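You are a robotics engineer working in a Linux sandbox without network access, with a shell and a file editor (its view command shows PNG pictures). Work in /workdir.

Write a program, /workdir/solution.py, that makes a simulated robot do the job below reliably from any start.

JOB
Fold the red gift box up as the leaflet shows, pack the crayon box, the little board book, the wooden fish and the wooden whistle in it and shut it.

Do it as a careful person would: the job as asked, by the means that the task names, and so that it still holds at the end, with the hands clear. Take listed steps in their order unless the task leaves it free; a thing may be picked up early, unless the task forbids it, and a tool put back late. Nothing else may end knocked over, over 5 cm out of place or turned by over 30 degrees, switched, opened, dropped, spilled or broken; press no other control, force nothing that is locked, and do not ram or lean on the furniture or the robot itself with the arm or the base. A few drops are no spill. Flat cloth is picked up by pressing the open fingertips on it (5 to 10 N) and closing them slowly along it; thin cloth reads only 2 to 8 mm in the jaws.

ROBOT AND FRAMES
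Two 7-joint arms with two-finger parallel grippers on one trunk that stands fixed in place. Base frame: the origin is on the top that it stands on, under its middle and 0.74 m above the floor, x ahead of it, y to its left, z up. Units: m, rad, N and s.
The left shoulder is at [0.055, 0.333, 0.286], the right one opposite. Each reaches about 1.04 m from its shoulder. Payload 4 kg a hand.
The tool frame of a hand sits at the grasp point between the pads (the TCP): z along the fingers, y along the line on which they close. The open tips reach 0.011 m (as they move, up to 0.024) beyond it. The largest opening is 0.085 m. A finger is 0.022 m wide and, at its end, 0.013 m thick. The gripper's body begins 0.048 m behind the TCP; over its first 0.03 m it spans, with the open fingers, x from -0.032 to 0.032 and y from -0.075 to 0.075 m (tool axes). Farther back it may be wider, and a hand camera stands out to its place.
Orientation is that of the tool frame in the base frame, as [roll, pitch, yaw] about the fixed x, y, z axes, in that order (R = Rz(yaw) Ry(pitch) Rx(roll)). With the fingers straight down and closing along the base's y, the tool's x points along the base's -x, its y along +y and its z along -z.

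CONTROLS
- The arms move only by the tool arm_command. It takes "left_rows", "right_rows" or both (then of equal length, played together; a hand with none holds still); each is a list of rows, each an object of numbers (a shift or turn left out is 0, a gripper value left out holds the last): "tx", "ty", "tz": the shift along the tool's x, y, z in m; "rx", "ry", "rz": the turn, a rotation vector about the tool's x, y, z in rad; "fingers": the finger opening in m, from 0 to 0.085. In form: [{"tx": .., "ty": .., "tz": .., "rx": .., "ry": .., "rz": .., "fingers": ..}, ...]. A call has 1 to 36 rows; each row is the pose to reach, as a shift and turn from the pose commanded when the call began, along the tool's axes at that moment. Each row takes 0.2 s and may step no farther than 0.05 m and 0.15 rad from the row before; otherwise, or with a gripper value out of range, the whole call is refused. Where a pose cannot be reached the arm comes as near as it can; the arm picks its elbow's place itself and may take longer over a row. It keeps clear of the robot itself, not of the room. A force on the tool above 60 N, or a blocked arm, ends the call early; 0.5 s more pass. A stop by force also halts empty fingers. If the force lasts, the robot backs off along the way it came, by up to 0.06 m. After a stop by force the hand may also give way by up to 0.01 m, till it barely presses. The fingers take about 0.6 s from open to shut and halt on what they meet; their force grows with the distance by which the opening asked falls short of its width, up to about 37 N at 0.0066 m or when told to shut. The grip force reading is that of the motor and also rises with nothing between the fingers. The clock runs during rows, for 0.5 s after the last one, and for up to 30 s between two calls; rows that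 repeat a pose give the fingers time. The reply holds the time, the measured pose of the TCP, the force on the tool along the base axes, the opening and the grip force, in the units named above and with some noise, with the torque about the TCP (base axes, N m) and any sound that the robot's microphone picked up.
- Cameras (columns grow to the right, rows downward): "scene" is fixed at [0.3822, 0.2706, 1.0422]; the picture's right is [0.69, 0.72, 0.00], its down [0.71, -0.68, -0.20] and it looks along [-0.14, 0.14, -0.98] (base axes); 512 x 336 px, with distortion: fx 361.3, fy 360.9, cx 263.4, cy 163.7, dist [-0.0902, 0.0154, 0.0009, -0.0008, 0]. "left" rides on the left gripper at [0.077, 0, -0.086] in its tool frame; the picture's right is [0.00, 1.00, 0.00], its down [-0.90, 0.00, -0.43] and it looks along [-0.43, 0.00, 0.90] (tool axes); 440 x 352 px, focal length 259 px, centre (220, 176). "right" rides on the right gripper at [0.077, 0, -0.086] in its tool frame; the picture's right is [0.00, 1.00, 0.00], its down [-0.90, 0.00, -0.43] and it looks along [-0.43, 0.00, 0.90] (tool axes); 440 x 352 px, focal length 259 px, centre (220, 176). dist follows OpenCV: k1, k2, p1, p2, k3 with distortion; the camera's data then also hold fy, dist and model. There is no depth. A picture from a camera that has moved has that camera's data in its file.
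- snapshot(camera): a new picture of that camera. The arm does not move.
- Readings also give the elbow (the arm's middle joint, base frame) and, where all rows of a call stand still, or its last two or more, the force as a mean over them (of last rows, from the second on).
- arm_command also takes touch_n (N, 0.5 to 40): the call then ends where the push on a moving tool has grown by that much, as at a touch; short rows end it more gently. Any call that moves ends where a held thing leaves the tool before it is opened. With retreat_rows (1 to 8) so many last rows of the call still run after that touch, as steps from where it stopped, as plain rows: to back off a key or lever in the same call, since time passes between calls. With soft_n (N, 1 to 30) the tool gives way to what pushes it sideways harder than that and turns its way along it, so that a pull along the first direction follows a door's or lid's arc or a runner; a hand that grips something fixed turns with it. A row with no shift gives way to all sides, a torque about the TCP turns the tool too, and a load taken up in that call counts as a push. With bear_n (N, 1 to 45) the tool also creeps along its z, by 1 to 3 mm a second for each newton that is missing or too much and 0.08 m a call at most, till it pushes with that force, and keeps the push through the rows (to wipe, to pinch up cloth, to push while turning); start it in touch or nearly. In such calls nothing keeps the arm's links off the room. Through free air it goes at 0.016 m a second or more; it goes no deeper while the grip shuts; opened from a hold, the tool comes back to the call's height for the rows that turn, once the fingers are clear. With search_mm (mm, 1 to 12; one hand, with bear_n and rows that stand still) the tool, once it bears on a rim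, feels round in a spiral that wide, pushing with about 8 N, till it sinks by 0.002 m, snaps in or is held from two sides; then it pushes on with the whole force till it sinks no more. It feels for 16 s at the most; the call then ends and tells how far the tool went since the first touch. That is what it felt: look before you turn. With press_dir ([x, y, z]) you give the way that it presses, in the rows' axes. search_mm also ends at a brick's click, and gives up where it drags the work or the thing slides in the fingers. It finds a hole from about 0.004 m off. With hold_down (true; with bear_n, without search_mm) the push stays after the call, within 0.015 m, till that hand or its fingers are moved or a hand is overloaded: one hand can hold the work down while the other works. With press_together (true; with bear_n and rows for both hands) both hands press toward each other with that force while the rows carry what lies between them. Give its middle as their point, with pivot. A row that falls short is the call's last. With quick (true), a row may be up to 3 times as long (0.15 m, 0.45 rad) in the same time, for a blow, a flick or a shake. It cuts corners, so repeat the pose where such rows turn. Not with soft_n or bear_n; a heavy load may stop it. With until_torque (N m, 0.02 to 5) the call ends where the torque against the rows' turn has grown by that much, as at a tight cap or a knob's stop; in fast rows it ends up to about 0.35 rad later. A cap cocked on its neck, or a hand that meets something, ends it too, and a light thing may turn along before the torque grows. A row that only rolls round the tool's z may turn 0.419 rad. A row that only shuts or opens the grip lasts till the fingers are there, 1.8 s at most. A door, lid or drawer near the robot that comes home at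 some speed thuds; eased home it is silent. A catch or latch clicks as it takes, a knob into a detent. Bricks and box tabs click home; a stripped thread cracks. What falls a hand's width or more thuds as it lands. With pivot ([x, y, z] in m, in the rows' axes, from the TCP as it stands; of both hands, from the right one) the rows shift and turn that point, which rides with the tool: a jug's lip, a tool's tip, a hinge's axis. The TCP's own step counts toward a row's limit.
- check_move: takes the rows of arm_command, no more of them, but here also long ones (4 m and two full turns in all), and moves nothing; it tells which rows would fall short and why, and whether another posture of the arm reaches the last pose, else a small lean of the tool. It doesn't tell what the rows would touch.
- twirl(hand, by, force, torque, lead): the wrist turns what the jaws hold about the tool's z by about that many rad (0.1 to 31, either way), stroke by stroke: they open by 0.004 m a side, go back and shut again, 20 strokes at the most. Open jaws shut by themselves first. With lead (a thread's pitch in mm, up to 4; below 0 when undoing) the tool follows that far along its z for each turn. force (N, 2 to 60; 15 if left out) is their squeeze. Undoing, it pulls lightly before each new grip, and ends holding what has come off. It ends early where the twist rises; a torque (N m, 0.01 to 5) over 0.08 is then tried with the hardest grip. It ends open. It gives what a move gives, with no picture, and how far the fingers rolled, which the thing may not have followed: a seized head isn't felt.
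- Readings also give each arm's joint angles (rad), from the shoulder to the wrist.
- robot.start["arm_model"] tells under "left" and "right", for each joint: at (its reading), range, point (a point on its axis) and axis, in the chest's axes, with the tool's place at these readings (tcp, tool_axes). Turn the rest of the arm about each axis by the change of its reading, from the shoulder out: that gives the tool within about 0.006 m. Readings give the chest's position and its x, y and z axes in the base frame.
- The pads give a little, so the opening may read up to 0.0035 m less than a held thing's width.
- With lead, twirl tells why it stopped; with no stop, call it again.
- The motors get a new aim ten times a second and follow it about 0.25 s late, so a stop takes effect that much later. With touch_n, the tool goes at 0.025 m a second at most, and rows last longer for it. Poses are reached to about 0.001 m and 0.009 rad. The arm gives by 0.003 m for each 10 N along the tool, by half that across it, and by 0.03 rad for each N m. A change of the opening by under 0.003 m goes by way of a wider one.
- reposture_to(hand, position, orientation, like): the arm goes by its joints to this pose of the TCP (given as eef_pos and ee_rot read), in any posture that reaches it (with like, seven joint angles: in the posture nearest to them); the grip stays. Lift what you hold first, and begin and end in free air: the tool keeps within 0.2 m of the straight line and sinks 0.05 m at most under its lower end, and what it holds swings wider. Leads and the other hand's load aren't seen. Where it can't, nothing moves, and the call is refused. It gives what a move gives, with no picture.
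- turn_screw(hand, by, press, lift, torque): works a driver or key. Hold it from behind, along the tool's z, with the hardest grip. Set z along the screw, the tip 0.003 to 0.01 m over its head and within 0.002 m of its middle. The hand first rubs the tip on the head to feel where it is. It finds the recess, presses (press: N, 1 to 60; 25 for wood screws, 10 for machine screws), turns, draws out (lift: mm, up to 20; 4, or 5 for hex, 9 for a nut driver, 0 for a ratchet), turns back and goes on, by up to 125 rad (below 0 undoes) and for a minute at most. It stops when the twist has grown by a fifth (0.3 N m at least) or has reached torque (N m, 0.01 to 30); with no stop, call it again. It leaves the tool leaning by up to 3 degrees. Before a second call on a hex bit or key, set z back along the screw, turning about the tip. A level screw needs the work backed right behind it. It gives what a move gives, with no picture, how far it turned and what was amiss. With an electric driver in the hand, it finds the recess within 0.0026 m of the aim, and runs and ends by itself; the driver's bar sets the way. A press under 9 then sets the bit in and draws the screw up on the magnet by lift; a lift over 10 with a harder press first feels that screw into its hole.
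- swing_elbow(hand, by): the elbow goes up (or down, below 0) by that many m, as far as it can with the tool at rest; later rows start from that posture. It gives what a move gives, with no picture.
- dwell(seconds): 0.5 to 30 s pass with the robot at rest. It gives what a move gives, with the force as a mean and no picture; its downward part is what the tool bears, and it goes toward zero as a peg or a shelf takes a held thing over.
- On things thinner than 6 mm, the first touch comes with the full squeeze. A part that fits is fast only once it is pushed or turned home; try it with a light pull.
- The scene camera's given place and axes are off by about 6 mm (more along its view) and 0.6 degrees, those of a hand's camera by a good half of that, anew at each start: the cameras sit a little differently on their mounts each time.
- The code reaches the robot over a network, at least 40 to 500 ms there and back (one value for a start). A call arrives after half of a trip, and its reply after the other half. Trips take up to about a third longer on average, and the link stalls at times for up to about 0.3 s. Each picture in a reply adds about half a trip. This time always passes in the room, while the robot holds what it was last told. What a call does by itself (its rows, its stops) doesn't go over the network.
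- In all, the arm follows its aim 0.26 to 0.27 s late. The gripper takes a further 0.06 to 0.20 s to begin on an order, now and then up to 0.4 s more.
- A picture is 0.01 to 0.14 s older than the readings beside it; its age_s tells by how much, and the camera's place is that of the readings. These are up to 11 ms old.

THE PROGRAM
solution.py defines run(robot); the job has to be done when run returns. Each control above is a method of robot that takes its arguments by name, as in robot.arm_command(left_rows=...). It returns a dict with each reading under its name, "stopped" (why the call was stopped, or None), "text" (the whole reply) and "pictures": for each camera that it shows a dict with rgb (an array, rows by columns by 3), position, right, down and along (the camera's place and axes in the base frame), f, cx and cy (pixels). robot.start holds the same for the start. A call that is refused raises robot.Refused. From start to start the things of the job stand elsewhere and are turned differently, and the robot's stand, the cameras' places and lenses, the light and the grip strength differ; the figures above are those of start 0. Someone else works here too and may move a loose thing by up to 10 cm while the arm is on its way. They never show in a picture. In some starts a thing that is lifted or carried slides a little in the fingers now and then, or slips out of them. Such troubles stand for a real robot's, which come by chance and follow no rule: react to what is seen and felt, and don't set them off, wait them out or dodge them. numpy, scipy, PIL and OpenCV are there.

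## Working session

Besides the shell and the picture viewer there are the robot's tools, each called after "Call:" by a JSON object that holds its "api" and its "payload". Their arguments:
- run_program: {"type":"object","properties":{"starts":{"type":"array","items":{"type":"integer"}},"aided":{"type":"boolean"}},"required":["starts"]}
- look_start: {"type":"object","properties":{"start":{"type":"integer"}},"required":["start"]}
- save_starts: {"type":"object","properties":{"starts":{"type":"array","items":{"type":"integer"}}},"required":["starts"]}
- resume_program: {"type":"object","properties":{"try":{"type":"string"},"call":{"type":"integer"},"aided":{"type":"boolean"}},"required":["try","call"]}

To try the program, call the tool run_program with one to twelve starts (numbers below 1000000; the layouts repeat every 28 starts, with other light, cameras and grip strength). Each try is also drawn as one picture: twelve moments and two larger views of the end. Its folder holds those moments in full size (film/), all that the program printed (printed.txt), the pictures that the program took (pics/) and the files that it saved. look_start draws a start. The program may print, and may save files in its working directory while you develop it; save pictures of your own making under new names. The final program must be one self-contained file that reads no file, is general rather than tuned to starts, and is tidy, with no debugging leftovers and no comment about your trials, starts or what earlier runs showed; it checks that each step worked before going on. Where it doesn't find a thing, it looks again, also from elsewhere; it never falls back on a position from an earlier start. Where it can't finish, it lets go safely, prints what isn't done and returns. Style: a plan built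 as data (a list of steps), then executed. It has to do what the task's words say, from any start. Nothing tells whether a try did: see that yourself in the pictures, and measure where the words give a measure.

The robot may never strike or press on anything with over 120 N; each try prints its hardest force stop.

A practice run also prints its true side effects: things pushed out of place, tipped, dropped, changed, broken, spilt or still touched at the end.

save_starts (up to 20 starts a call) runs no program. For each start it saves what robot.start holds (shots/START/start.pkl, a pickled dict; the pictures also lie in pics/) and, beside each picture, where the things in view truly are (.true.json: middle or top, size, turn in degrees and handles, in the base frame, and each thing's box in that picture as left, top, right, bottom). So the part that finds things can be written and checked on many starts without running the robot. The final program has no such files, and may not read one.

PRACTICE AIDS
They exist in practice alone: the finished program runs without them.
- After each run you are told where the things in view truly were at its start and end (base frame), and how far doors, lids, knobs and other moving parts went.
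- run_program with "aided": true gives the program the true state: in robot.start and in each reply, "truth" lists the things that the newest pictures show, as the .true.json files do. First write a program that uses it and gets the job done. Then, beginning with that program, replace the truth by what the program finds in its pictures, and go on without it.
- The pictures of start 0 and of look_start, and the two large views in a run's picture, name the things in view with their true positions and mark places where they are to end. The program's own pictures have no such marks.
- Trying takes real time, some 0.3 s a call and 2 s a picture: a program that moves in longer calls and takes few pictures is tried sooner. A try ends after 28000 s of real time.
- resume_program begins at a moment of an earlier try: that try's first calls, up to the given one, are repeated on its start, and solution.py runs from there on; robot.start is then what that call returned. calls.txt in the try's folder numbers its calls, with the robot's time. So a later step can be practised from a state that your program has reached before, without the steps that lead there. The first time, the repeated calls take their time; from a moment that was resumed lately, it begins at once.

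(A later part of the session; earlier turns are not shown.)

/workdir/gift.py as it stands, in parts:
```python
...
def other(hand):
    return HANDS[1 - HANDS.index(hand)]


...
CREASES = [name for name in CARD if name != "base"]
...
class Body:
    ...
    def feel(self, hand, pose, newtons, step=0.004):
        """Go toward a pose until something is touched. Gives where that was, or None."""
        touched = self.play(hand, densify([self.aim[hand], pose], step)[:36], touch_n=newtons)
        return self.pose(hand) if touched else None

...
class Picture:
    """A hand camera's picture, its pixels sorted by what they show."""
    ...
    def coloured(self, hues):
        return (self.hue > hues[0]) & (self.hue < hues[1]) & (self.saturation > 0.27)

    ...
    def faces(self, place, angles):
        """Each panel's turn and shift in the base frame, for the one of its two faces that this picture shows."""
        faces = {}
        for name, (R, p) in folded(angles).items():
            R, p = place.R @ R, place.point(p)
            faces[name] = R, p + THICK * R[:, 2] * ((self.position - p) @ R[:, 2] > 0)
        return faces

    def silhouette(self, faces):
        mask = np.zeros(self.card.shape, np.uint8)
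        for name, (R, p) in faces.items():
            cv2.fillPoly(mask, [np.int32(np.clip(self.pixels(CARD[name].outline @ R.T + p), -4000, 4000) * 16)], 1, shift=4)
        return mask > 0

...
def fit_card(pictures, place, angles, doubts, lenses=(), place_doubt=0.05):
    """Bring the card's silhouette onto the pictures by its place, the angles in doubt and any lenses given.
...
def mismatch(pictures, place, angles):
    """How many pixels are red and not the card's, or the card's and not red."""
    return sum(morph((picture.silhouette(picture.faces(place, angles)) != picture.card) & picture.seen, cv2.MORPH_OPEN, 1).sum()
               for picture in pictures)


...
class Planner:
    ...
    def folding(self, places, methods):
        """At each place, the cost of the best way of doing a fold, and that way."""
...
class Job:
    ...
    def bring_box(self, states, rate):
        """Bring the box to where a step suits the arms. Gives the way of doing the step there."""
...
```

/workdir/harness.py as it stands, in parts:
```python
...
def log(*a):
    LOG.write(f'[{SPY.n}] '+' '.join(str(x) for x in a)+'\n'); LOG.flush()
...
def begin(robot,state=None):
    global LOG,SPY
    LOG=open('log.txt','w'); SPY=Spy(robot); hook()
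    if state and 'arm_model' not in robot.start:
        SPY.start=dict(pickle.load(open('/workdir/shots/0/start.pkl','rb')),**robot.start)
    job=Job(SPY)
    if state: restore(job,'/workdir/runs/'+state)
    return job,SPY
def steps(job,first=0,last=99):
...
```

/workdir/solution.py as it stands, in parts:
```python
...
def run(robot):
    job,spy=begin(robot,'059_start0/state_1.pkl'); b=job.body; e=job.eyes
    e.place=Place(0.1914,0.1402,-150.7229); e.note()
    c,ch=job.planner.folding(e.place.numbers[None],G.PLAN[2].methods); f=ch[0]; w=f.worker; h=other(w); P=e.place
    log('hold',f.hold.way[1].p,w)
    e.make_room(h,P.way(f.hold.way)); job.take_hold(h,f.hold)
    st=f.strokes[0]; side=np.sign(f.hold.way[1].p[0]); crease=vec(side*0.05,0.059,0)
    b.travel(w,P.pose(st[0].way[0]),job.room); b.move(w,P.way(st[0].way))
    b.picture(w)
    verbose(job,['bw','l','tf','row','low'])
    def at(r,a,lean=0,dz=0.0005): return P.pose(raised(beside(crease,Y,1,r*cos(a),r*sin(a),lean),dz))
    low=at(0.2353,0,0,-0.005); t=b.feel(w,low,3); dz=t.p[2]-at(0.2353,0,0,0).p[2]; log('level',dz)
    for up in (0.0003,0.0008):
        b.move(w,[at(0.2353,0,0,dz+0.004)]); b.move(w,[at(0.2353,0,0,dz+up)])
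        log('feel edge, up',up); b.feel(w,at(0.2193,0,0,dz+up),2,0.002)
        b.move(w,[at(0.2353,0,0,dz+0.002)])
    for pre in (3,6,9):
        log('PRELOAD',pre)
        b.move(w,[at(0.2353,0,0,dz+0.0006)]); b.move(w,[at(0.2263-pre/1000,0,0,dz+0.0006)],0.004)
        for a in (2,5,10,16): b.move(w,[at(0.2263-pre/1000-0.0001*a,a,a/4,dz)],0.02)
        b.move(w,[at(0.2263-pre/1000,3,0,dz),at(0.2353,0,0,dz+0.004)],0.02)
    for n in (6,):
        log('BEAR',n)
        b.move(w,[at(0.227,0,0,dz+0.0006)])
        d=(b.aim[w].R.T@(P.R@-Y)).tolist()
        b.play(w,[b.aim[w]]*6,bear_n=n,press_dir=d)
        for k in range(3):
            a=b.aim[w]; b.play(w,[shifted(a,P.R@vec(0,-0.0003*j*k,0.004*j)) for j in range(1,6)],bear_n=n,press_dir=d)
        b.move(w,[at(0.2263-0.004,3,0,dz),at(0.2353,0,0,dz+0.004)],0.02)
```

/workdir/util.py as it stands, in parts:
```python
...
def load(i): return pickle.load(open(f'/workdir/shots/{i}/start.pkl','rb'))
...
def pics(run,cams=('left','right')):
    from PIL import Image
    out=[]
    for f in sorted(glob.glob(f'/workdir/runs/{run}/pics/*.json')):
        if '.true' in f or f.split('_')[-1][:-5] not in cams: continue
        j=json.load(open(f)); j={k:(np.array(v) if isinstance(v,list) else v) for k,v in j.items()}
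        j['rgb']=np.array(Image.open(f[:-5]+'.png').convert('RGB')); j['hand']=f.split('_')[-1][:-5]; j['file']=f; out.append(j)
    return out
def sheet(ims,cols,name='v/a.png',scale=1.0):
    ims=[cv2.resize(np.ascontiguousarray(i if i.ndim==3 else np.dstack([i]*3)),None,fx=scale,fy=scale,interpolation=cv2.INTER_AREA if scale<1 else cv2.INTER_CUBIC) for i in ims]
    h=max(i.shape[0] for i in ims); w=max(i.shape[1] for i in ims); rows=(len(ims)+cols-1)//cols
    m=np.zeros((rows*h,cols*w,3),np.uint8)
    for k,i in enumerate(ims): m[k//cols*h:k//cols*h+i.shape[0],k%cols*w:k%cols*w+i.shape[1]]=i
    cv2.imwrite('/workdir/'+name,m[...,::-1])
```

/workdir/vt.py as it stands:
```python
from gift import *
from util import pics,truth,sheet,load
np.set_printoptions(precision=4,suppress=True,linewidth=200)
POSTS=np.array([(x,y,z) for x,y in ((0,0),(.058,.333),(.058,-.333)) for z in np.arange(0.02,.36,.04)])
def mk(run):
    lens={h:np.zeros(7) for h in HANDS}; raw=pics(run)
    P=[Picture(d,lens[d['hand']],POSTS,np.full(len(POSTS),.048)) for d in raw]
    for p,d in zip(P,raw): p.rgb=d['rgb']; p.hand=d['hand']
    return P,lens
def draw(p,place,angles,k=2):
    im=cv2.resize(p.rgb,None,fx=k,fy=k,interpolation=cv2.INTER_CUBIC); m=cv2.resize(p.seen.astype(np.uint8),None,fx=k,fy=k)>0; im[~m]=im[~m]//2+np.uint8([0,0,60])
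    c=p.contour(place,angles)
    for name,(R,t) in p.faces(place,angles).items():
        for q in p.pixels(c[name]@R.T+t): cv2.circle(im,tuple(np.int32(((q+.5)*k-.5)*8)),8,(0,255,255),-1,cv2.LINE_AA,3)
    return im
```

Call:
{"api": "resume_program", "payload": {"try": "059_start0", "call": 89, "aided": true}}

```text
start 0: the program crashed; ended at 292 s after 2 calls; force stops 0; side effects: none; picture: runs/060_start0/film.png
truly, at the start (base frame, m): red gift box middle [0.251, 0.256, 0.002], turned 70.0 degrees; crayon box middle [0.234, 0.566, 0.009], turned -124.0 degrees; red gift box inside top [0.247, 0.257, 0.003], turned 70.0 degrees; little board book middle [0.336, 0.578, 0.009], turned 30.0 degrees; wooden fish middle [0.36, 0.793, 0.009], turned 17.0 degrees; wooden whistle middle [0.139, 0.643, 0.009], turned -100.0 degrees; red gift box left front ear middle [0.292, 0.113, 0.002], turned to -0.0 degrees (shut 90.0, open 0.0); red gift box front wall middle [0.334, 0.227, 0.002], turned to 0.0 degrees (shut 90.0, open 0.0); red gift box left outer wall middle [0.208, 0.135, 0.002], turned to -0.0 degrees (shut 90.0, open 0.0); red gift box left wall top middle [0.197, 0.105, 0.002], turned to 0.0 degrees (shut 90.0, open 0.0); red gift box right front ear middle [0.373, 0.341, 0.002], turned to -0.0 degrees (shut 90.0, open 0.0); red gift box left inner wall middle [0.186, 0.074, 0.002], turned to 0.0 degrees (shut 90.0, open 0.0); red gift box right outer wall middle [0.294, 0.377, 0.002], turned to -0.0 degrees (shut 90.0, open 0.0); red gift box left back ear middle [0.128, 0.171, 0.002], turned to 0.0 degrees (shut 90.0, open 0.0); red gift box right inner wall middle [0.315, 0.438, 0.002], turned to 0.0 degrees (shut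 90.0, open 0.0); red gift box back wall middle [0.167, 0.286, 0.002], turned to -0.0 degrees (shut 90.0, open 0.0)
truly, at the end (base frame, m): red gift box middle [0.269, 0.218, 0.002], turned 69.0 degrees; crayon box middle [0.234, 0.566, 0.009], turned -124.0 degrees; red gift box inside top [0.265, 0.219, 0.003], turned 69.0 degrees; little board book middle [0.336, 0.578, 0.009], turned 30.0 degrees; wooden fish middle [0.36, 0.793, 0.009], turned 17.0 degrees; wooden whistle middle [0.139, 0.643, 0.009], turned -100.0 degrees; red gift box front wall middle [0.351, 0.187, 0.005], turned to 6.5 degrees (shut 90.0, open 0.0); red gift box right front ear middle [0.393, 0.3, 0.005], turned to -0.0 degrees (shut 90.0, open 0.0); red gift box right outer wall middle [0.314, 0.338, 0.002], turned to 0.0 degrees (shut 90.0, open 0.0); red gift box right wall top middle [0.326, 0.368, 0.002], turned to -0.0 degrees (shut 90.0, open 0.0); red gift box left front ear middle [0.308, 0.074, 0.005], turned to 0.0 degrees (shut 90.0, open 0.0); red gift box right inner wall middle [0.337, 0.399, 0.002], turned to -0.0 degrees (shut 90.0, open 0.0); red gift box back wall middle [0.186, 0.249, 0.002], turned to 0.0 degrees (shut 90.0, open 0.0); red gift box right back ear middle [0.23, 0.362, 0.002], turned to 0.0 degrees (shut 90.0, open 0.0); red gift box left outer wall middle [0.224, 0.098, 0.002], turned to 0.0 degrees (shut 90.0, open 0.0); red gift box left wall top middle [0.212, 0.067, 0.002], turned to 0.0 degrees (shut 90.0, open 0.0)
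truly, parts that move: red gift box left front ear turns from 90 (shut) to 0 (open) degrees: -0 at the start, -0 to -0 on the way, 0 at the end; red gift box front wall turns from 90 (shut) to 0 (open) degrees: 0 at the start, 0 to 6.5 on the way, 6.5 at the end; red gift box left outer wall turns from 90 (shut) to 0 (open) degrees: -0 at the start, -0 to -0 on the way, 0 at the end; red gift box left wall top turns from 90 (shut) to 0 (open) degrees: 0 at the start, 0 to 0 on the way, 0 at the end; red gift box right front ear turns from 90 (shut) to 0 (open) degrees: -0 at the start, -0 to -0 on the way, -0 at the end; red gift box left inner wall turns from 90 (shut) to 0 (open) degrees: 0 at the start, 0 to 0 on the way, -0 at the end; red gift box right outer wall turns from 90 (shut) to 0 (open) degrees: -0 at the start, -0 to 0.1 on the way, 0 at the end; red gift box left back ear turns from 90 (shut) to 0 (open) degrees: 0 at the start, 0 to 0 on the way, -0 at the end
Traceback (most recent call last):
  File "solution.py", line 8, in run
    e.make_room(h,P.way(f.hold.way)); job.take_hold(h,f.hold)
                                      ~~~~~~~~~~~~~^^^^^^^^^^
  File "/workdir/gift.py", line 1451, in take_hold
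    self.eyes.check_box(hand)
    ~~~~~~~~~~~~~~~~~~~^^^^^^
  File "/workdir/harness.py", line 41, in g
    try: r=f(self,*a,**k)
           ~^^^^^^^^^^^^^
  File "/workdir/gift.py", line 1383, in check_box
    raise Failed("the box is not where it was")
gift.Failed: the box is not where it was
```

```bash
cd /workdir && ./lg
```

```text
== /workdir/runs/060_start0
[72] hold [-0.1899 0. 0.024 ] right
[74] FAILED check_box q=0.05 d=[ 0.4 -1.1] 0.5 e 100.4 -44.6 -39.7
```

```bash
cd /workdir && python - <<'E'
s=open('solution.py').read()
a=s.index("    job,spy=begin"); b=s.index("    log('hold'")
s=s[:a]+'''    job,spy=begin(robot); b=job.body; e=job.eyes
    if not steps(job,0,1): return
    step=G.PLAN[2]; before=dict(e.angles)
    states=[{**before,'back':150*t} for t in (0,.1,.3,.6,1)]
    f=job.bring_box(states,lambda places: job.planner.folding(places,step.methods)); w=f.worker; h=other(w); P=e.place
'''+s[b:]
s=s.replace("t=b.feel(w,low,3); dz","t=b.feel(w,low,3) or at(0.2353,0,0,0); dz")
open('solution.py','w').write(s)
E
```

```text
(no output)
```

Call:
{"api": "run_program", "payload": {"starts": [0,6,20], "aided": true}}

```text
start 0: the program ran to its end; ended at 461 s after 171 calls; force stops 0; side effects: gift box left inner is still touched; picture: runs/061_start0/film.png
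truly, at the start (base frame, m): red gift box middle [0.251, 0.256, 0.002], turned 70.0 degrees; crayon box middle [0.234, 0.566, 0.009], turned -124.0 degrees; red gift box inside top [0.247, 0.257, 0.003], turned 70.0 degrees; little board book middle [0.336, 0.578, 0.009], turned 30.0 degrees; wooden fish middle [0.36, 0.793, 0.009], turned 17.0 degrees; wooden whistle middle [0.139, 0.643, 0.009], turned -100.0 degrees; red gift box left front ear middle [0.292, 0.113, 0.002], turned to -0.0 degrees (shut 90.0, open 0.0); red gift box front wall middle [0.334, 0.227, 0.002], turned to 0.0 degrees (shut 90.0, open 0.0); red gift box left outer wall middle [0.208, 0.135, 0.002], turned to -0.0 degrees (shut 90.0, open 0.0); red gift box left wall top middle [0.197, 0.105, 0.002], turned to 0.0 degrees (shut 90.0, open 0.0); red gift box right front ear middle [0.373, 0.341, 0.002], turned to -0.0 degrees (shut 90.0, open 0.0); red gift box left inner wall middle [0.186, 0.074, 0.002], turned to 0.0 degrees (shut 90.0, open 0.0); red gift box right outer wall middle [0.294, 0.377, 0.002], turned to -0.0 degrees (shut 90.0, open 0.0); red gift box left back ear middle [0.128, 0.171, 0.002], turned to 0.0 degrees (shut 90.0, open 0.0); red gift box right inner wall middle [0.315, 0.438, 0.002], turned to 0.0 degrees (shut 90.0, open 0.0); red gift box back wall middle [0.167, 0.286, 0.002], turned to -0.0 degrees (shut 90.0, open 0.0)
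truly, at the end (base frame, m): red gift box middle [0.195, 0.165, 0.002], turned -153.0 degrees; crayon box middle [0.234, 0.566, 0.009], turned -124.0 degrees; red gift box inside top [0.197, 0.162, 0.003], turned -153.0 degrees; little board book middle [0.336, 0.578, 0.009], turned 30.0 degrees; wooden fish middle [0.36, 0.793, 0.009], turned 17.0 degrees; wooden whistle middle [0.139, 0.643, 0.009], turned -100.0 degrees; red gift box left inner wall middle [0.367, 0.254, 0.001], turned to 0.7 degrees (shut 90.0, open 0.0); red gift box left wall top middle [0.338, 0.239, 0.001], turned to -0.6 degrees (shut 90.0, open 0.0); red gift box left outer wall middle [0.309, 0.224, 0.002], turned to -0.0 degrees (shut 90.0, open 0.0); red gift box tuck flap middle [0.314, -0.064, 0.002], turned to 1.3 degrees (shut 90.0, open 0.0); red gift box left front ear middle [0.272, 0.279, 0.029], turned to -8.5 degrees (shut 90.0, open 0.0); red gift box left back ear middle [0.343, 0.144, 0.002], turned to 0.5 degrees (shut 90.0, open 0.0); red gift box left lid wing middle [0.373, 0.059, 0.002], turned to 0.2 degrees (shut 90.0, open 0.0); red gift box lid middle [0.276, 0.009, 0.002], turned to 0.0 degrees (shut 90.0, open 0.0); red gift box front wall middle [0.167, 0.22, 0.031], turned to 85.5 degrees (shut 90.0, open 0.0); red gift box back wall middle [0.236, 0.086, 0.002], turned to -0.1 degrees (shut 90.0, open 0.0)
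truly, parts that move: red gift box left front ear turns from 90 (shut) to 0 (open) degrees: -0 at the start, -20.1 to -0 on the way, -8.5 at the end; red gift box front wall turns from 90 (shut) to 0 (open) degrees: 0 at the start, 0 to 143.5 on the way, 85.5 at the end; red gift box left outer wall turns from 90 (shut) to 0 (open) degrees: -0 at the start, -0.1 to 0.4 on the way, -0 at the end; red gift box left wall top turns from 90 (shut) to 0 (open) degrees: 0 at the start, -0.7 to 0 on the way, -0.6 at the end; red gift box right front ear turns from 90 (shut) to 0 (open) degrees: -0 at the start, -20.1 to -0 on the way, -8.5 at the end; red gift box left inner wall turns from 90 (shut) to 0 (open) degrees: 0 at the start, 0 to 0.7 on the way, 0.7 at the end; red gift box right outer wall turns from 90 (shut) to 0 (open) degrees: -0 at the start, -0 to 0.3 on the way, 0.3 at the end; red gift box left back ear turns from 90 (shut) to 0 (open) degrees: 0 at the start, 0 to 0.5 on the way, 0.5 at the end
Could not raise the front wall: the card did not stay folded

start 6: the program ran to its end; ended at 385 s after 119 calls; force stops 0; side effects: none; picture: runs/061_start6/film.png
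truly, at the start (base frame, m): red gift box middle [0.205, -0.218, 0.002], turned 78.0 degrees; crayon box middle [0.389, -0.652, 0.009], turned -117.0 degrees; red gift box inside top [0.201, -0.217, 0.003], turned 78.0 degrees; little board book middle [0.393, -0.259, 0.009], turned -123.0 degrees; wooden fish middle [0.509, -0.441, 0.009], turned -134.0 degrees; wooden whistle middle [0.378, -0.405, 0.009], turned -130.0 degrees; gift box leaflet middle [0.422, -0.011, 0.133], turned -51.0 degrees; red gift box right front ear middle [0.314, -0.117, 0.002], turned to -0.0 degrees (shut 90.0, open 0.0); red gift box right inner wall middle [0.243, -0.029, 0.002], turned to 0.0 degrees (shut 90.0, open 0.0); red gift box right outer wall middle [0.23, -0.093, 0.002], turned to -0.0 degrees (shut 90.0, open 0.0); red gift box left front ear middle [0.266, -0.354, 0.002], turned to -0.0 degrees (shut 90.0, open 0.0); red gift box front wall middle [0.291, -0.236, 0.002], turned to 0.0 degrees (shut 90.0, open 0.0); red gift box left inner wall middle [0.166, -0.407, 0.002], turned to 0.0 degrees (shut 90.0, open 0.0)
truly, at the end (base frame, m): red gift box middle [0.185, -0.224, 0.002], turned 78.0 degrees; crayon box middle [0.389, -0.652, 0.009], turned -117.0 degrees; red gift box inside top [0.181, -0.223, 0.003], turned 78.0 degrees; little board book middle [0.393, -0.259, 0.009], turned -123.0 degrees; wooden fish middle [0.509, -0.441, 0.009], turned -134.0 degrees; wooden whistle middle [0.378, -0.405, 0.009], turned -130.0 degrees; red gift box back wall middle [0.098, -0.205, 0.002], turned to 0.0 degrees (shut 90.0, open 0.0); red gift box front wall middle [0.244, -0.236, 0.031], turned to 87.2 degrees (shut 90.0, open 0.0); red gift box right back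 ear middle [0.125, -0.087, 0.002], turned to 0.1 degrees (shut 90.0, open 0.0); red gift box right front ear middle [0.275, -0.119, 0.029], turned to -12.9 degrees (shut 90.0, open 0.0); red gift box right outer wall middle [0.211, -0.098, 0.002], turned to 0.1 degrees (shut 90.0, open 0.0); red gift box lid middle [0.013, -0.188, 0.002], turned to 0.0 degrees (shut 90.0, open 0.0); red gift box right wall top middle [0.218, -0.066, 0.002], turned to -0.0 degrees (shut 90.0, open 0.0); red gift box right lid wing middle [0.035, -0.081, 0.002], turned to 0.1 degrees (shut 90.0, open 0.0); red gift box left back ear middle [0.075, -0.324, 0.002], turned to 0.0 degrees (shut 90.0, open 0.0); red gift box left front ear middle [0.225, -0.355, 0.029], turned to -12.9 degrees (shut 90.0, open 0.0)
truly, parts that move: red gift box right front ear turns from 90 (shut) to 0 (open) degrees: -0 at the start, -27.3 to -0 on the way, -12.9 at the end; red gift box right inner wall turns from 90 (shut) to 0 (open) degrees: 0 at the start, 0 to 0 on the way, -0 at the end; red gift box right outer wall turns from 90 (shut) to 0 (open) degrees: -0 at the start, -0 to 0.1 on the way, 0.1 at the end; red gift box left front ear turns from 90 (shut) to 0 (open) degrees: -0 at the start, -27.3 to -0 on the way, -12.9 at the end; red gift box front wall turns from 90 (shut) to 0 (open) degrees: 0 at the start, 0 to 146.1 on the way, 87.2 at the end; red gift box left inner wall turns from 90 (shut) to 0 (open) degrees: 0 at the start, 0 to 0 on the way, 0 at the end; red gift box right wall top turns from 90 (shut) to 0 (open) degrees: 0 at the start, 0 to 0 on the way, -0 at the end; red gift box right back ear turns from 90 (shut) to 0 (open) degrees: 0 at the start, 0 to 0.1 on the way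, 0.1 at the end
Could not raise the front wall: the card did not stay folded
Could not raise the front wall: the card did not stay folded
Could not raise the front wall: the flap's edge was not where it was seen
FAILED at 1 raise the front wall

start 20: the program ran to its end; ended at 337 s after 142 calls; force stops 0; side effects: gift box right inner is still touched; picture: runs/061_start20/film.png
truly, at the start (base frame, m): red gift box middle [0.182, -0.143, 0.002], turned -167.0 degrees; crayon box middle [0.319, 0.114, 0.009], turned 110.0 degrees; red gift box inside top [0.183, -0.147, 0.003], turned -167.0 degrees; little board book middle [0.051, 0.225, 0.009], turned 11.0 degrees; wooden fish middle [0.182, 0.105, 0.009], turned -130.0 degrees; wooden whistle middle [0.21, 0.273, 0.009], turned 35.0 degrees; red gift box left inner wall middle [0.37, -0.099, 0.002], turned to -0.0 degrees (shut 90.0, open 0.0); red gift box left wall top middle [0.339, -0.107, 0.002], turned to -0.0 degrees (shut 90.0, open 0.0); red gift box left outer wall middle [0.307, -0.114, 0.002], turned to -0.0 degrees (shut 90.0, open 0.0); red gift box left back ear middle [0.32, -0.201, 0.002], turned to 0.0 degrees (shut 90.0, open 0.0); red gift box left front ear middle [0.28, -0.031, 0.002], turned to -0.0 degrees (shut 90.0, open 0.0); red gift box left lid wing middle [0.329, -0.29, 0.002], turned to 0.0 degrees (shut 90.0, open 0.0); red gift box back wall middle [0.203, -0.23, 0.002], turned to -0.0 degrees (shut 90.0, open 0.0); red gift box front wall middle [0.162, -0.058, 0.002], turned to 0.0 degrees (shut 90.0, open 0.0); red gift box lid middle [0.222, -0.314, 0.002], turned to -0.0 degrees (shut 90.0, open 0.0)
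truly, at the end (base frame, m): red gift box middle [0.227, -0.195, 0.002], turned -51.0 degrees; crayon box middle [0.319, 0.114, 0.009], turned 110.0 degrees; red gift box inside top [0.23, -0.193, 0.003], turned -51.0 degrees; little board book middle [0.051, 0.225, 0.009], turned 11.0 degrees; wooden whistle middle [0.21, 0.273, 0.009], turned 35.0 degrees; red gift box right inner wall middle [0.348, -0.346, 0.001], turned to 0.7 degrees (shut 90.0, open 0.0); red gift box right wall top middle [0.328, -0.321, 0.001], turned to -0.7 degrees (shut 90.0, open 0.0); red gift box right outer wall middle [0.307, -0.295, 0.002], turned to -0.1 degrees (shut 90.0, open 0.0); red gift box tuck flap middle [0.429, -0.034, 0.002], turned to 1.3 degrees (shut 90.0, open 0.0); red gift box right front ear middle [0.254, -0.328, 0.03], turned to -0.7 degrees (shut 90.0, open 0.0); red gift box right back ear middle [0.371, -0.235, 0.002], turned to 1.3 degrees (shut 90.0, open 0.0); red gift box right lid wing middle [0.433, -0.17, 0.002], turned to 0.1 degrees (shut 90.0, open 0.0); red gift box lid middle [0.364, -0.086, 0.002], turned to 0.1 degrees (shut 90.0, open 0.0); red gift box front wall middle [0.179, -0.234, 0.031], turned to 84.4 degrees (shut 90.0, open 0.0); red gift box left lid wing middle [0.297, 0.0, 0.002], turned to 0.3 degrees (shut 90.0, open 0.0); red gift box back wall middle [0.296, -0.14, 0.002], turned to -0.0 degrees (shut 90.0, open 0.0)
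truly, parts that move: red gift box left inner wall turns from 90 (shut) to 0 (open) degrees: -0 at the start, -0 to -0 on the way, -0 at the end; red gift box left wall top turns from 90 (shut) to 0 (open) degrees: -0 at the start, -0 to -0 on the way, -0 at the end; red gift box left outer wall turns from 90 (shut) to 0 (open) degrees: -0 at the start, -0 to 1 on the way, 0.2 at the end; red gift box left back ear turns from 90 (shut) to 0 (open) degrees: 0 at the start, 0 to 0.8 on the way, 0.8 at the end; red gift box left front ear turns from 90 (shut) to 0 (open) degrees: -0 at the start, -14.1 to -0 on the way, -0.8 at the end; red gift box left lid wing turns from 90 (shut) to 0 (open) degrees: 0 at the start, 0 to 0.4 on the way, 0.3 at the end; red gift box back wall turns from 90 (shut) to 0 (open) degrees: -0 at the start, -0 to -0 on the way, -0 at the end; red gift box front wall turns from 90 (shut) to 0 (open) degrees: 0 at the start, 0 to 141.5 on the way, 84.4 at the end
```

```bash
cd /workdir && ./lg 3 'fit q|spot_toy'
```

```text
== /workdir/runs/061_start0
[0] STEP 0 find the things
[39] survey [ 0.2492 0.2555 70.3992] e -1.1 1.5 0.4 sides [(180, 0.28), (0, 0.42), (90, 0.84)] (22s)
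[39] END 0 True cpu 22 pics 14 t 94
[39] STEP 1 raise the front wall
[39] destination 0.00 right 6 -> [ 0.2742 0.1305 70.3992] 
[51] look [ 0.272 0.204 68.589] e -0.9 0.9 -0.4 | | T 
[51] bring_box [ 0.2718 0.2044 68.5894] left cost 0.09 lying 0.00 (8s)
[55] check_box q=1.00 d=[-0.3 -0.1] 0.2 e -0.9 0.9 -0.4 
[63] feel_edge [ 0.7329 -0.3745 0.2959] 
[66] wait 25 fw=7 
[70] STOP stopped in row 3 (right hand): the held thing left the tool; the commanded pose is now the measured one
[78] look [ 0.271 0.208 68.658] e -1.1 0.2 -0.3 | | T 
[78] PRINT Could not raise the front wall: the card did not stay folded
[82] look [ 0.271 0.208 68.638] e -1.1 0.4 -0.4 | | T 
[82] bring_box [ 0.2712 0.2081 68.6382] left cost 0.10 lying 0.00 
[85] check_box q=1.00 d=[-0.3 -0. ] 0.2 e -1.1 0.4 -0.4 
[93] feel_edge [ 0.0177 -0.0117 0.3959] 
[96] wait 25 lfe=-20 fw=144 rfe=-20 
[100] STOP stopped in row 3 (right hand): the held thing left the tool; the commanded pose is now the measured one
[107] look [ 0.271 0.209 68.614] e -0.7 -0.1 -0.4 | | T lfe=-8 fw=86 rfe=-8 
[107] END 1 True cpu 20 pics 24 t 331
[107] destination 0.12 right 15 -> [ 0.1959 0.1593 -151.3861] (11s)
[111] check_box q=0.97 d=[-1.1 0.6] -0.1 e -0.7 -0.1 -0.4 
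[114] nip right 0.0029 
[126] look [ 0.196 0.16 -151.449] e 1.2 0.1 -0.4 | | T 
[126] bring_box [ 0.196 0.1603 -151.4492] right cost 0.09 lying 0.04 (13s)
[126] hold [-0.1899 0. 0.024 ] right
[128] check_box q=0.91 d=[-0.3 -0.2] -0.2 e 1.2 0.1 -0.4 
[136] r tip [-51.3 304.4 0.1] o 0.0 F [-0. 1. 1.] Fo [ 5. -3. 30.] e 1.2 0.1 -0.4 0
[136] level 9.585553065807884e-05
[137] r tip [-50.9 305.6 3.5] o 0.0 F [ 1. -1. 0.] Fo [ 5. -3. 29.] e 1.2 0.1 -0.4 0
[138] r tip [-50. 304.7 0.7] o 0.0 F [-0. -1. -0.] Fo [ 5. -2. 30.] e 1.2 0.1 -0.4 0
[138] feel edge, up 0.0003
[139] r tip [-49.6 297.6 -0.1] o 0.0 F [0. 0. 0.] Fo [ 5. -2. 28.] e 1.2 0.1 -0.4 0
[140] r tip [-49.9 304.7 2.1] o 0.0 F [ 0. -0. -1.] Fo [ 5. -2. 29.] e 1.2 0.1 -0.4 0
[141] r tip [-49.8 306.1 5.1] o 0.0 F [-0. 0. -1.] Fo [ 4. -1. 29.] e 1.2 0.1 -0.4 0
[142] r tip [-49.3 305. 0.5] o 0.0 F [-0. -0. 0.] Fo [ 4. -2. 29.] e 1.2 0.1 -0.4 0
[142] feel edge, up 0.0008
[143] r tip [-49.7 305. 0.2] o 0.0 F [ 0. 0. -0.] Fo [ 5. -2. 29.] e 1.2 0.1 -0.4 0
[144] r tip [-50.8 304.6 1.8] o 0.0 F [ 1. -1. 0.] Fo [ 5. -2. 28.] e 1.2 0.1 -0.4 0
[144] PRELOAD 3
[145] r tip [-50.1 305.6 0.5] o 0.0 F [-0. 1. 0.] Fo [ 5. -2. 28.] e 1.2 0.1 -0.4 0
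[146] r tip [-49.8 296.1 1.4] o 0.0 F [1. 5. 0.] Fo [ 3. -2. 31.] e 1.2 0.1 -0.4 0
[147] r tip [-49.8 295.7 8.5] o 0.0 F [ 0. 7. -0.] Fo [ 4. -3. 31.] e 1.2 0.1 0.6 0
[148] r tip [-49.2 295. 19.7] o 0.0 F [-0. 7. 0.] Fo [ 3. -3. 32.] l=3 e 1.7 1.0 0.6 0
[149] r tip [-49.1 292.1 39.6] o 0.0 F [0. 5. 1.] Fo [ 3. -3. 31.] l=6 e 1.7 1.0 0.6 0
[150] r tip [-48.7 286. 61.5] o 0.0 F [1. 5. 0.] Fo [ 3. -3. 31.] l=9 tf=3 e 0.8 1.5 0.6 0
[151] r tip [-50.4 304.1 3.3] o 0.0 F [-1. 0. -1.] Fo [ 2. -3. 32.] e 0.8 1.5 0.6 0
[151] PRELOAD 6
[152] r tip [-50. 305.7 1.4] o 0.0 F [-1. -0. 0.] Fo [ 3. -2. 31.] e 0.8 1.5 0.6 0
[153] r tip [-48.9 295.4 1.1] o 0.0 F [1. 9. 1.] Fo [ 3. -2. 30.] e 0.8 1.5 0.6 0
[154] r tip [-48.5 294.7 8.8] o 0.0 F [1. 8. 1.] Fo [ 3. -3. 31.] e 1.3 2.4 0.6 0
[155] r tip [-48.1 293.6 20.6] o 0.0 F [1. 6. 0.] Fo [ 2. -3. 31.] l=3 e 1.3 2.4 0.6 0
[156] r tip [-48.1 291.1 37.6] o 0.0 F [2. 9. 0.] Fo [ 3. -3. 31.] l=6 e 1.3 2.4 0.6 0
[157] r tip [-47.6 284.4 61.3] o 0.0 F [ 2. 10. 3.] Fo [ 2. -2. 30.] l=11 tf=4 e 1.3 2.4 0.6 0
[158] r tip [-49.1 303.6 4.4] o 0.0 F [-0. 0. 0.] Fo [ 3. -3. 31.] e 1.3 2.4 0.6 0
[158] PRELOAD 9
[159] r tip [-49.8 306.3 0.6] o 0.0 F [0. 0. 0.] Fo [ 3. -4. 30.] e 1.3 2.4 0.6 0
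[160] r tip [-50.5 294.3 0.7] o 0.0 F [2. 9. 0.] Fo [ 2. -3. 32.] e 1.3 2.4 0.6 0
[161] r tip [-49.6 293.6 6.2] o 0.0 F [ 2. 9. -0.] Fo [ 2. -3. 31.] e 1.7 3.3 0.6 0
[162] r tip [-49.1 292.4 19.3] o 0.0 F [ 3. 11. 0.] Fo [ 3. -3. 30.] l=4 e 1.7 3.3 0.6 0
[163] r tip [-48.6 289.2 38.3] o 0.0 F [ 4. 11. 2.] Fo [ 2. -3. 30.] l=8 e 1.3 4.6 0.6 0
[164] r tip [-49.2 283.5 59.9] o 0.0 F [ 2. 10. 3.] Fo [ 1. -4. 31.] l=11 tf=4 e 1.2 4.6 1.6 0
[165] r tip [-49.8 305.4 4.5] o 0.0 F [-0. 0. -0.] Fo [ 2. -4. 30.] e 1.2 4.6 1.6 0
[165] BEAR 6
[166] r tip [-50.4 298. 0.7] o 0.0 F [-0. -0. -1.] Fo [ 2. -4. 30.] e 1.2 4.6 1.6 0
[167] r tip [-50.1 292.9 0.1] o 0.0 F [-0. 5. 0.] Fo [ 2. -4. 30.] e 1.2 4.6 1.6 0
[168] r tip [-49.8 291.8 20.1] o 0.0 F [-1. 5. 0.] Fo [ 2. -4. 30.] l=3 e 1.2 4.6 1.6 0
[169] r tip [-49.7 289. 40.3] o 0.0 F [-1. 4. 1.] Fo [ 1. -4. 32.] l=6 e 1.2 4.6 1.6 0
[170] r tip [-49.9 284.4 60.1] o 0.0 F [1. 4. 0.] Fo [ 2. -4. 31.] l=9 e 1.2 4.6 1.6 0
[171] r tip [-50.2 303.9 5.3] o 0.0 F [ 0. -1. -0.] Fo [ 2. -4. 31.] e 1.2 4.6 1.6 0
== /workdir/runs/061_start20
[0] STEP 0 find the things
[39] survey [ 0.1806 -0.1443 -166.7645] e 1.7 1.0 0.2 sides [(180, 0.32), (0, 0.38), (90, 0.39)] (25s)
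[39] END 0 True cpu 25 pics 14 t 92
[39] STEP 1 raise the front wall
[39] destination 0.73 left 4 -> [ 0.2556 -0.1943 -166.7645] 
[52] look [ 0.255 -0.191 -172.21 ] e 0.5 1.0 -0.2 | | T 
[52] bring_box [ 0.2547 -0.1911 -172.2096] left cost 0.40 lying 0.20 (7s)
[57] check_box q=0.97 d=[ 0.9 -0.7] 0.1 e 0.5 1.0 -0.2 
[66] feel_edge [-0.6254 5.5866 0.1959] 
[69] wait 25 lfe=-14 fw=142 rfe=-14 
[71] STOP stopped in row 3 (right hand): the held thing left the tool; the commanded pose is now the measured one
[80] look [ 0.256 -0.192 -172.457] e 0.2 0.5 -0.5 | | T fw=84 
[80] END 1 True cpu 11 pics 19 t 228
[80] destination 0.96 left 13 -> [ 0.2308 -0.1915 -52.4565] (9s)
[83] check_box q=0.96 d=[-1.9 -0.5] 0.2 e 0.2 0.5 -0.5 
[86] nip left 0.0027 
[96] look [ 0.23 -0.193 -52.519] e 0.2 -1.4 0.5 | | T 
[96] bring_box [ 0.23 -0.193 -52.5185] left cost 0.49 lying 0.43 (11s)
[96] hold [0.1899 0. 0.024 ] left
[98] check_box q=0.95 d=[-1.3 0.5] -0.0 e 0.2 -1.4 0.5 
[107] l tip [ 50.8 305.4 -6.6] o 0.0 F [ 0. -0. -0.] Fo [-2. -2. 29.] e 0.2 -1.4 0.5 0
[107] level 0.0
[108] l tip [ 49.9 304.9 4.2] o 0.0 F [-1. 1. -1.] Fo [-2. -2. 30.] e 0.2 -1.4 0.5 0
[109] l tip [ 50.2 305.2 0.7] o 0.0 F [-0. 0. -0.] Fo [-2. -2. 30.] e 0.2 -1.4 0.5 0
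[109] feel edge, up 0.0003
[110] l tip [ 49.4 297.7 0.5] o 0.0 F [-0. 1. -0.] Fo [-1. -2. 30.] e 0.2 -1.4 0.5 0
[111] l tip [ 51. 304.6 2.7] o 0.0 F [-1. -0. -0.] Fo [-2. -3. 29.] e 0.2 -1.4 0.5 0
[112] l tip [ 49.6 305.5 3.8] o 0.0 F [1. 0. 0.] Fo [-1. -1. 30.] e 0.2 -1.4 0.5 0
[113] l tip [ 50.5 305.5 0.9] o 0.0 F [-0. -0. 0.] Fo [-1. -3. 30.] e 0.2 -1.4 0.5 0
[113] feel edge, up 0.0008
[114] l tip [ 50. 297.6 0.5] o 0.0 F [-1. 0. -0.] Fo [-1. -2. 29.] e 0.2 -1.4 0.5 0
[115] l tip [ 49.3 305. 2.1] o 0.0 F [0. 0. 0.] Fo [-2. -1. 30.] e 0.2 -1.4 0.5 0
[115] PRELOAD 3
[116] l tip [ 50.3 305.8 0.3] o 0.0 F [-0. 0. -0.] Fo [-1. -2. 29.] e 0.2 -1.4 0.5 0
[117] l tip [ 49.6 297.4 1. ] o 0.0 F [ 0. 5. -0.] Fo [-2. -1. 29.] e 0.2 -1.4 -0.5 0
[118] l tip [ 49.4 297.3 6.6] o 0.0 F [-2. 4. 1.] Fo [-1. -2. 29.] e -0.6 -0.8 -0.5 0
[119] l tip [ 49.7 296.6 19. ] o 0.0 F [-0. 3. -0.] Fo [-0. -2. 30.] l=3 e -0.6 -0.8 -0.5 0
[120] l tip [ 49.7 293.4 38.4] o 0.0 F [-2. 6. 0.] Fo [-2. -2. 30.] l=6 e 0.0 0.0 -0.5 0
[121] l tip [ 49.7 287.8 61.1] o 0.0 F [-1. 5. 1.] Fo [-1. -2. 29.] l=9 tf=3 e 0.0 0.0 -0.5 0
[122] l tip [ 50.9 305.8 4.2] o 0.0 F [-1. 0. -0.] Fo [-2. -2. 29.] e 0.0 0.0 -0.5 0
[122] PRELOAD 6
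[123] l tip [ 49.4 305.8 0.7] o 0.0 F [ 0. 1. -0.] Fo [-2. -2. 30.] e 0.0 0.0 -0.5 0
[124] l tip [ 49.3 296.4 0.8] o 0.0 F [-1. 7. 1.] Fo [-2. -3. 29.] e 0.0 0.0 -0.5 0
[125] l tip [ 49. 296. 7.7] o 0.0 F [-3. 7. 1.] Fo [-1. -2. 30.] e 0.6 0.8 -0.5 0
[126] l tip [ 48.9 295.1 19. ] o 0.0 F [-3. 8. 0.] Fo [-1. -2. 30.] l=3 e 0.6 0.8 -0.5 0
[127] l tip [ 49.2 292.2 38.1] o 0.0 F [-3. 9. 1.] Fo [-1. -3. 30.] l=7 e 0.6 0.8 -0.5 0
[128] l tip [ 49.7 286.6 61.1] o 0.0 F [-2. 8. 0.] Fo [-3. -3. 29.] l=10 tf=3 e 0.6 0.8 -0.5 1
[129] l tip [ 50.8 303.3 3.1] o 0.0 F [-0. -0. 0.] Fo [-2. -3. 30.] e -0.2 1.4 -0.5 0
[129] PRELOAD 9
[130] l tip [ 49.8 306.3 1.7] o 0.0 F [ 0. -0. 1.] Fo [-0. -3. 30.] e -0.2 1.4 -0.5 0
[131] l tip [ 48.3 295.2 -0.2] o 0.0 F [-1. 9. 1.] Fo [-2. -4. 30.] e -0.2 1.4 -0.5 0
[132] l tip [ 47.4 294.7 6.5] o 0.0 F [-1. 9. 1.] Fo [-2. -3. 29.] e 0.5 2.2 -0.5 0
[133] l tip [ 47.3 293.7 18.2] o 0.0 F [-2. 10. 1.] Fo [-0. -3. 30.] l=3 e -0.3 2.8 -0.5 0
[134] l tip [ 47. 290.7 37.3] o 0.0 F [-3. 9. 0.] Fo [-1. -3. 30.] l=7 e 0.4 3.6 -1.5 1
[135] l tip [ 47.9 285. 60.1] o 0.0 F [-3. 9. 2.] Fo [-1. -3. 29.] l=11 tf=4 e 0.4 3.6 -1.5 1
[136] l tip [ 51.1 304.9 3. ] o 0.0 F [-0. 0. 0.] Fo [-2. -3. 30.] e 0.4 3.6 -1.5 0
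[136] BEAR 6
[137] l tip [ 49.3 298.3 1.3] o 0.0 F [0. 0. 1.] Fo [-1. -3. 30.] e -0.3 2.8 -1.5 0
[138] l tip [ 48.8 294. 0.9] o 0.0 F [1. 6. 0.] Fo [-0. -2. 29.] e 0.4 3.6 -1.5 0
[139] l tip [ 48.8 292.9 20.9] o 0.0 F [-0. 5. 0.] Fo [-0. -4. 30.] l=3 e 0.4 3.6 -1.5 0
[140] l tip [ 48.8 289.8 40.8] o 0.0 F [0. 4. 0.] Fo [-1. -3. 29.] l=6 e 0.4 3.6 -1.5 0
[141] l tip [ 48.8 285.1 60.9] o 0.0 F [ 0. 4. -0.] Fo [-1. -3. 29.] l=9 e 0.4 3.6 -1.5 0
[142] l tip [ 50.5 301.3 3.3] o 0.0 F [-0. 0. -1.] Fo [-1. -3. 29.] e 0.4 3.6 -1.5 0
== /workdir/runs/061_start6
[0] STEP 0 find the things
[37] survey [ 0.2041 -0.2176 78.4811] e 0.2 0.9 0.5 sides [(45, 0.438), (-135, 0.262), (-45, 0.785)] (25s)
[37] END 0 True cpu 25 pics 14 t 88
[37] STEP 1 raise the front wall
[37] destination 1.10 left 2 -> [ 0.1791 -0.2176 78.4811] 
[47] look [ 0.184 -0.22 78.156] e -0.1 0.4 0.2 | | T 
[47] bring_box [ 0.1836 -0.22 78.1563] right cost 1.02 lying 0.01 (6s)
[51] check_box q=0.98 d=[ 0.1 -1.2] 0.0 e -0.1 0.4 0.2 
[59] feel_edge [ 1.5254 -0.2005 0.2959] 
[62] wait 25 rfe=-23 lfe=-23 fw=144 
[65] STOP stopped in row 3 (left hand): the held thing left the tool; the commanded pose is now the measured one
[73] look [ 0.184 -0.222 78.126] e 0.2 0.5 0.1 | lfe=13 | T rfe=-10 lfe=-10 fw=86 
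[73] PRINT Could not raise the front wall: the card did not stay folded
[76] look [ 0.183 -0.221 78.102] e 0.4 0.7 0.1 | lfe=13 | T 
[76] destination 1.01 (16s)
[76] bring_box [ 0.1835 -0.2214 78.1024] right cost 1.01 lying 0.00 (18s)
[80] check_box q=0.96 d=[ 0.3 -1.5] -0.1 e 0.4 0.7 0.1 
[88] feel_edge [ 0.0085 -0.0018 0.4959] 
[91] wait 25 rfe=-27 lfe=-27 fw=146 
[94] STOP stopped in row 3 (left hand): the held thing left the tool; the commanded pose is now the measured one
[101] look [ 0.184 -0.223 78.133] e -0.2 0.9 0.1 | lfe=12 | T rfe=-13 lfe=-13 fw=87 
[101] PRINT Could not raise the front wall: the card did not stay folded
[103] look [ 0.184 -0.223 78.112] e -0.2 0.8 0.1 | lfe=12 | T 
[103] destination 1.00 (16s)
[103] bring_box [ 0.1841 -0.223 78.1116] right cost 0.99 lying 0.00 (18s)
[107] check_box q=0.95 d=[ 0.6 -1.3] -0.0 e -0.2 0.8 0.1 
[115] PRINT Could not raise the front wall: the flap's edge was not where it was seen
[119] END 1 False cpu 54 pics 27 t 384
```

```bash
cd /workdir
ls runs/059_start24/pics | grep png | sed -n '52,60p' | tr '\n' ' '; python - <<'E'
from util import *
P=pics('059_start24'); print(len(P),[p['file'][-14:] for p in P[54:61]])
sheet([P[k]['rgb'] for k in (37,38,39,40,57,60)],3,scale=1.0)
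E
```

```text
301_right.png 337_left.png 341_right.png 344_right.png 351_right.png 357_left.png 360_right.png 362_right.png 364_right.png 84 ['351_right.json', '/357_left.json', '360_right.json', '362_right.json', '364_right.json', '367_right.json', '369_right.json']
```

View /workdir/v/a.png

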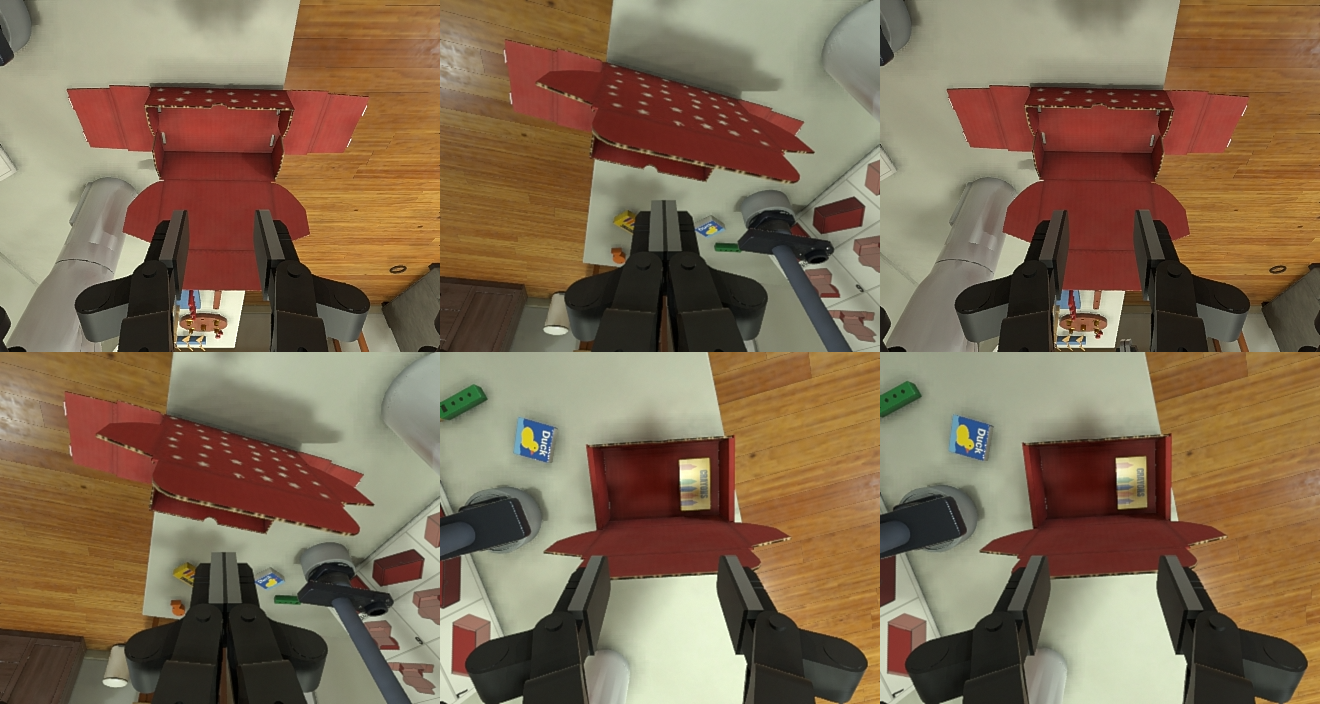

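```bash
cd /workdir && cat > t4.py <<'E'
from vt import *
import gzip,pickle
d=pickle.load(gzip.open('runs/059_start24/state_4.pkl'))[0]; lens=d['lens']; raw=pics('059_start24')
def pic(k):
    p=Picture(raw[k],lens[raw[k]['hand']],POSTS,np.full(len(POSTS),.048)); p.rgb=raw[k]['rgb']; return p
p=pic(57); r=np.s_[112:152,243:268]
print('hue',np.percentile(p.hue[r],[10,30,50,70,90]),'sat',np.percentile(p.saturation[r],[10,30,50,70,90]),'red',p.red[r].mean(),'col',p.coloured((38,62))[r].mean())
P=[pic(37),pic(38)]; A=dict(d['angles']); print({k:round(v) for k,v in A.items()})
dou={n:15 if n in (('front ear',-1),('back ear',-1)) else 5 if n in A else 1 for n in CREASES}
pl,B,q=fit_card(P,d['place'],A,dou); print({k:round(v) for k,v in B.items() if abs(v)>1.5},q)
for e in ('front ear','back ear'):
    print(e,[[int(mismatch([x],pl,{**B,(e,-1):a})) for a in (-16,20,55,89)] for x in P])
ims=[]
for x in P:
    s=x.silhouette(x.faces(pl,B)); im=x.rgb.copy(); im[s&~x.card&x.seen]=(0,255,255); im[~s&x.card&x.seen]=(255,255,0); ims.append(im)
sheet(ims,2,scale=1.4)
E
python t4.py
```

```text
hue [ 18.0214  32.6241  37.9346  41.883  270.1669] sat [0.0585 0.1182 0.179  0.2497 0.3811] red 0.0 col 0.052
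{'front': 86, ('front ear', 1): 89, ('front ear', -1): 89, 'back': 84, 'lid': 1, ('back ear', 1): 89, ('back ear', -1): 89}
{'front': 86, ('front ear', 1): 89, ('front ear', -1): 89, 'back': 77, 'lid': 5, ('back ear', 1): 87, ('back ear', -1): 87} 0.9183673469387755
front ear [[1056, 814, 814, 814], [4456, 4339, 3977, 3729]]
back ear [[1344, 1372, 1102, 814], [4028, 3729, 3729, 3729]]
```

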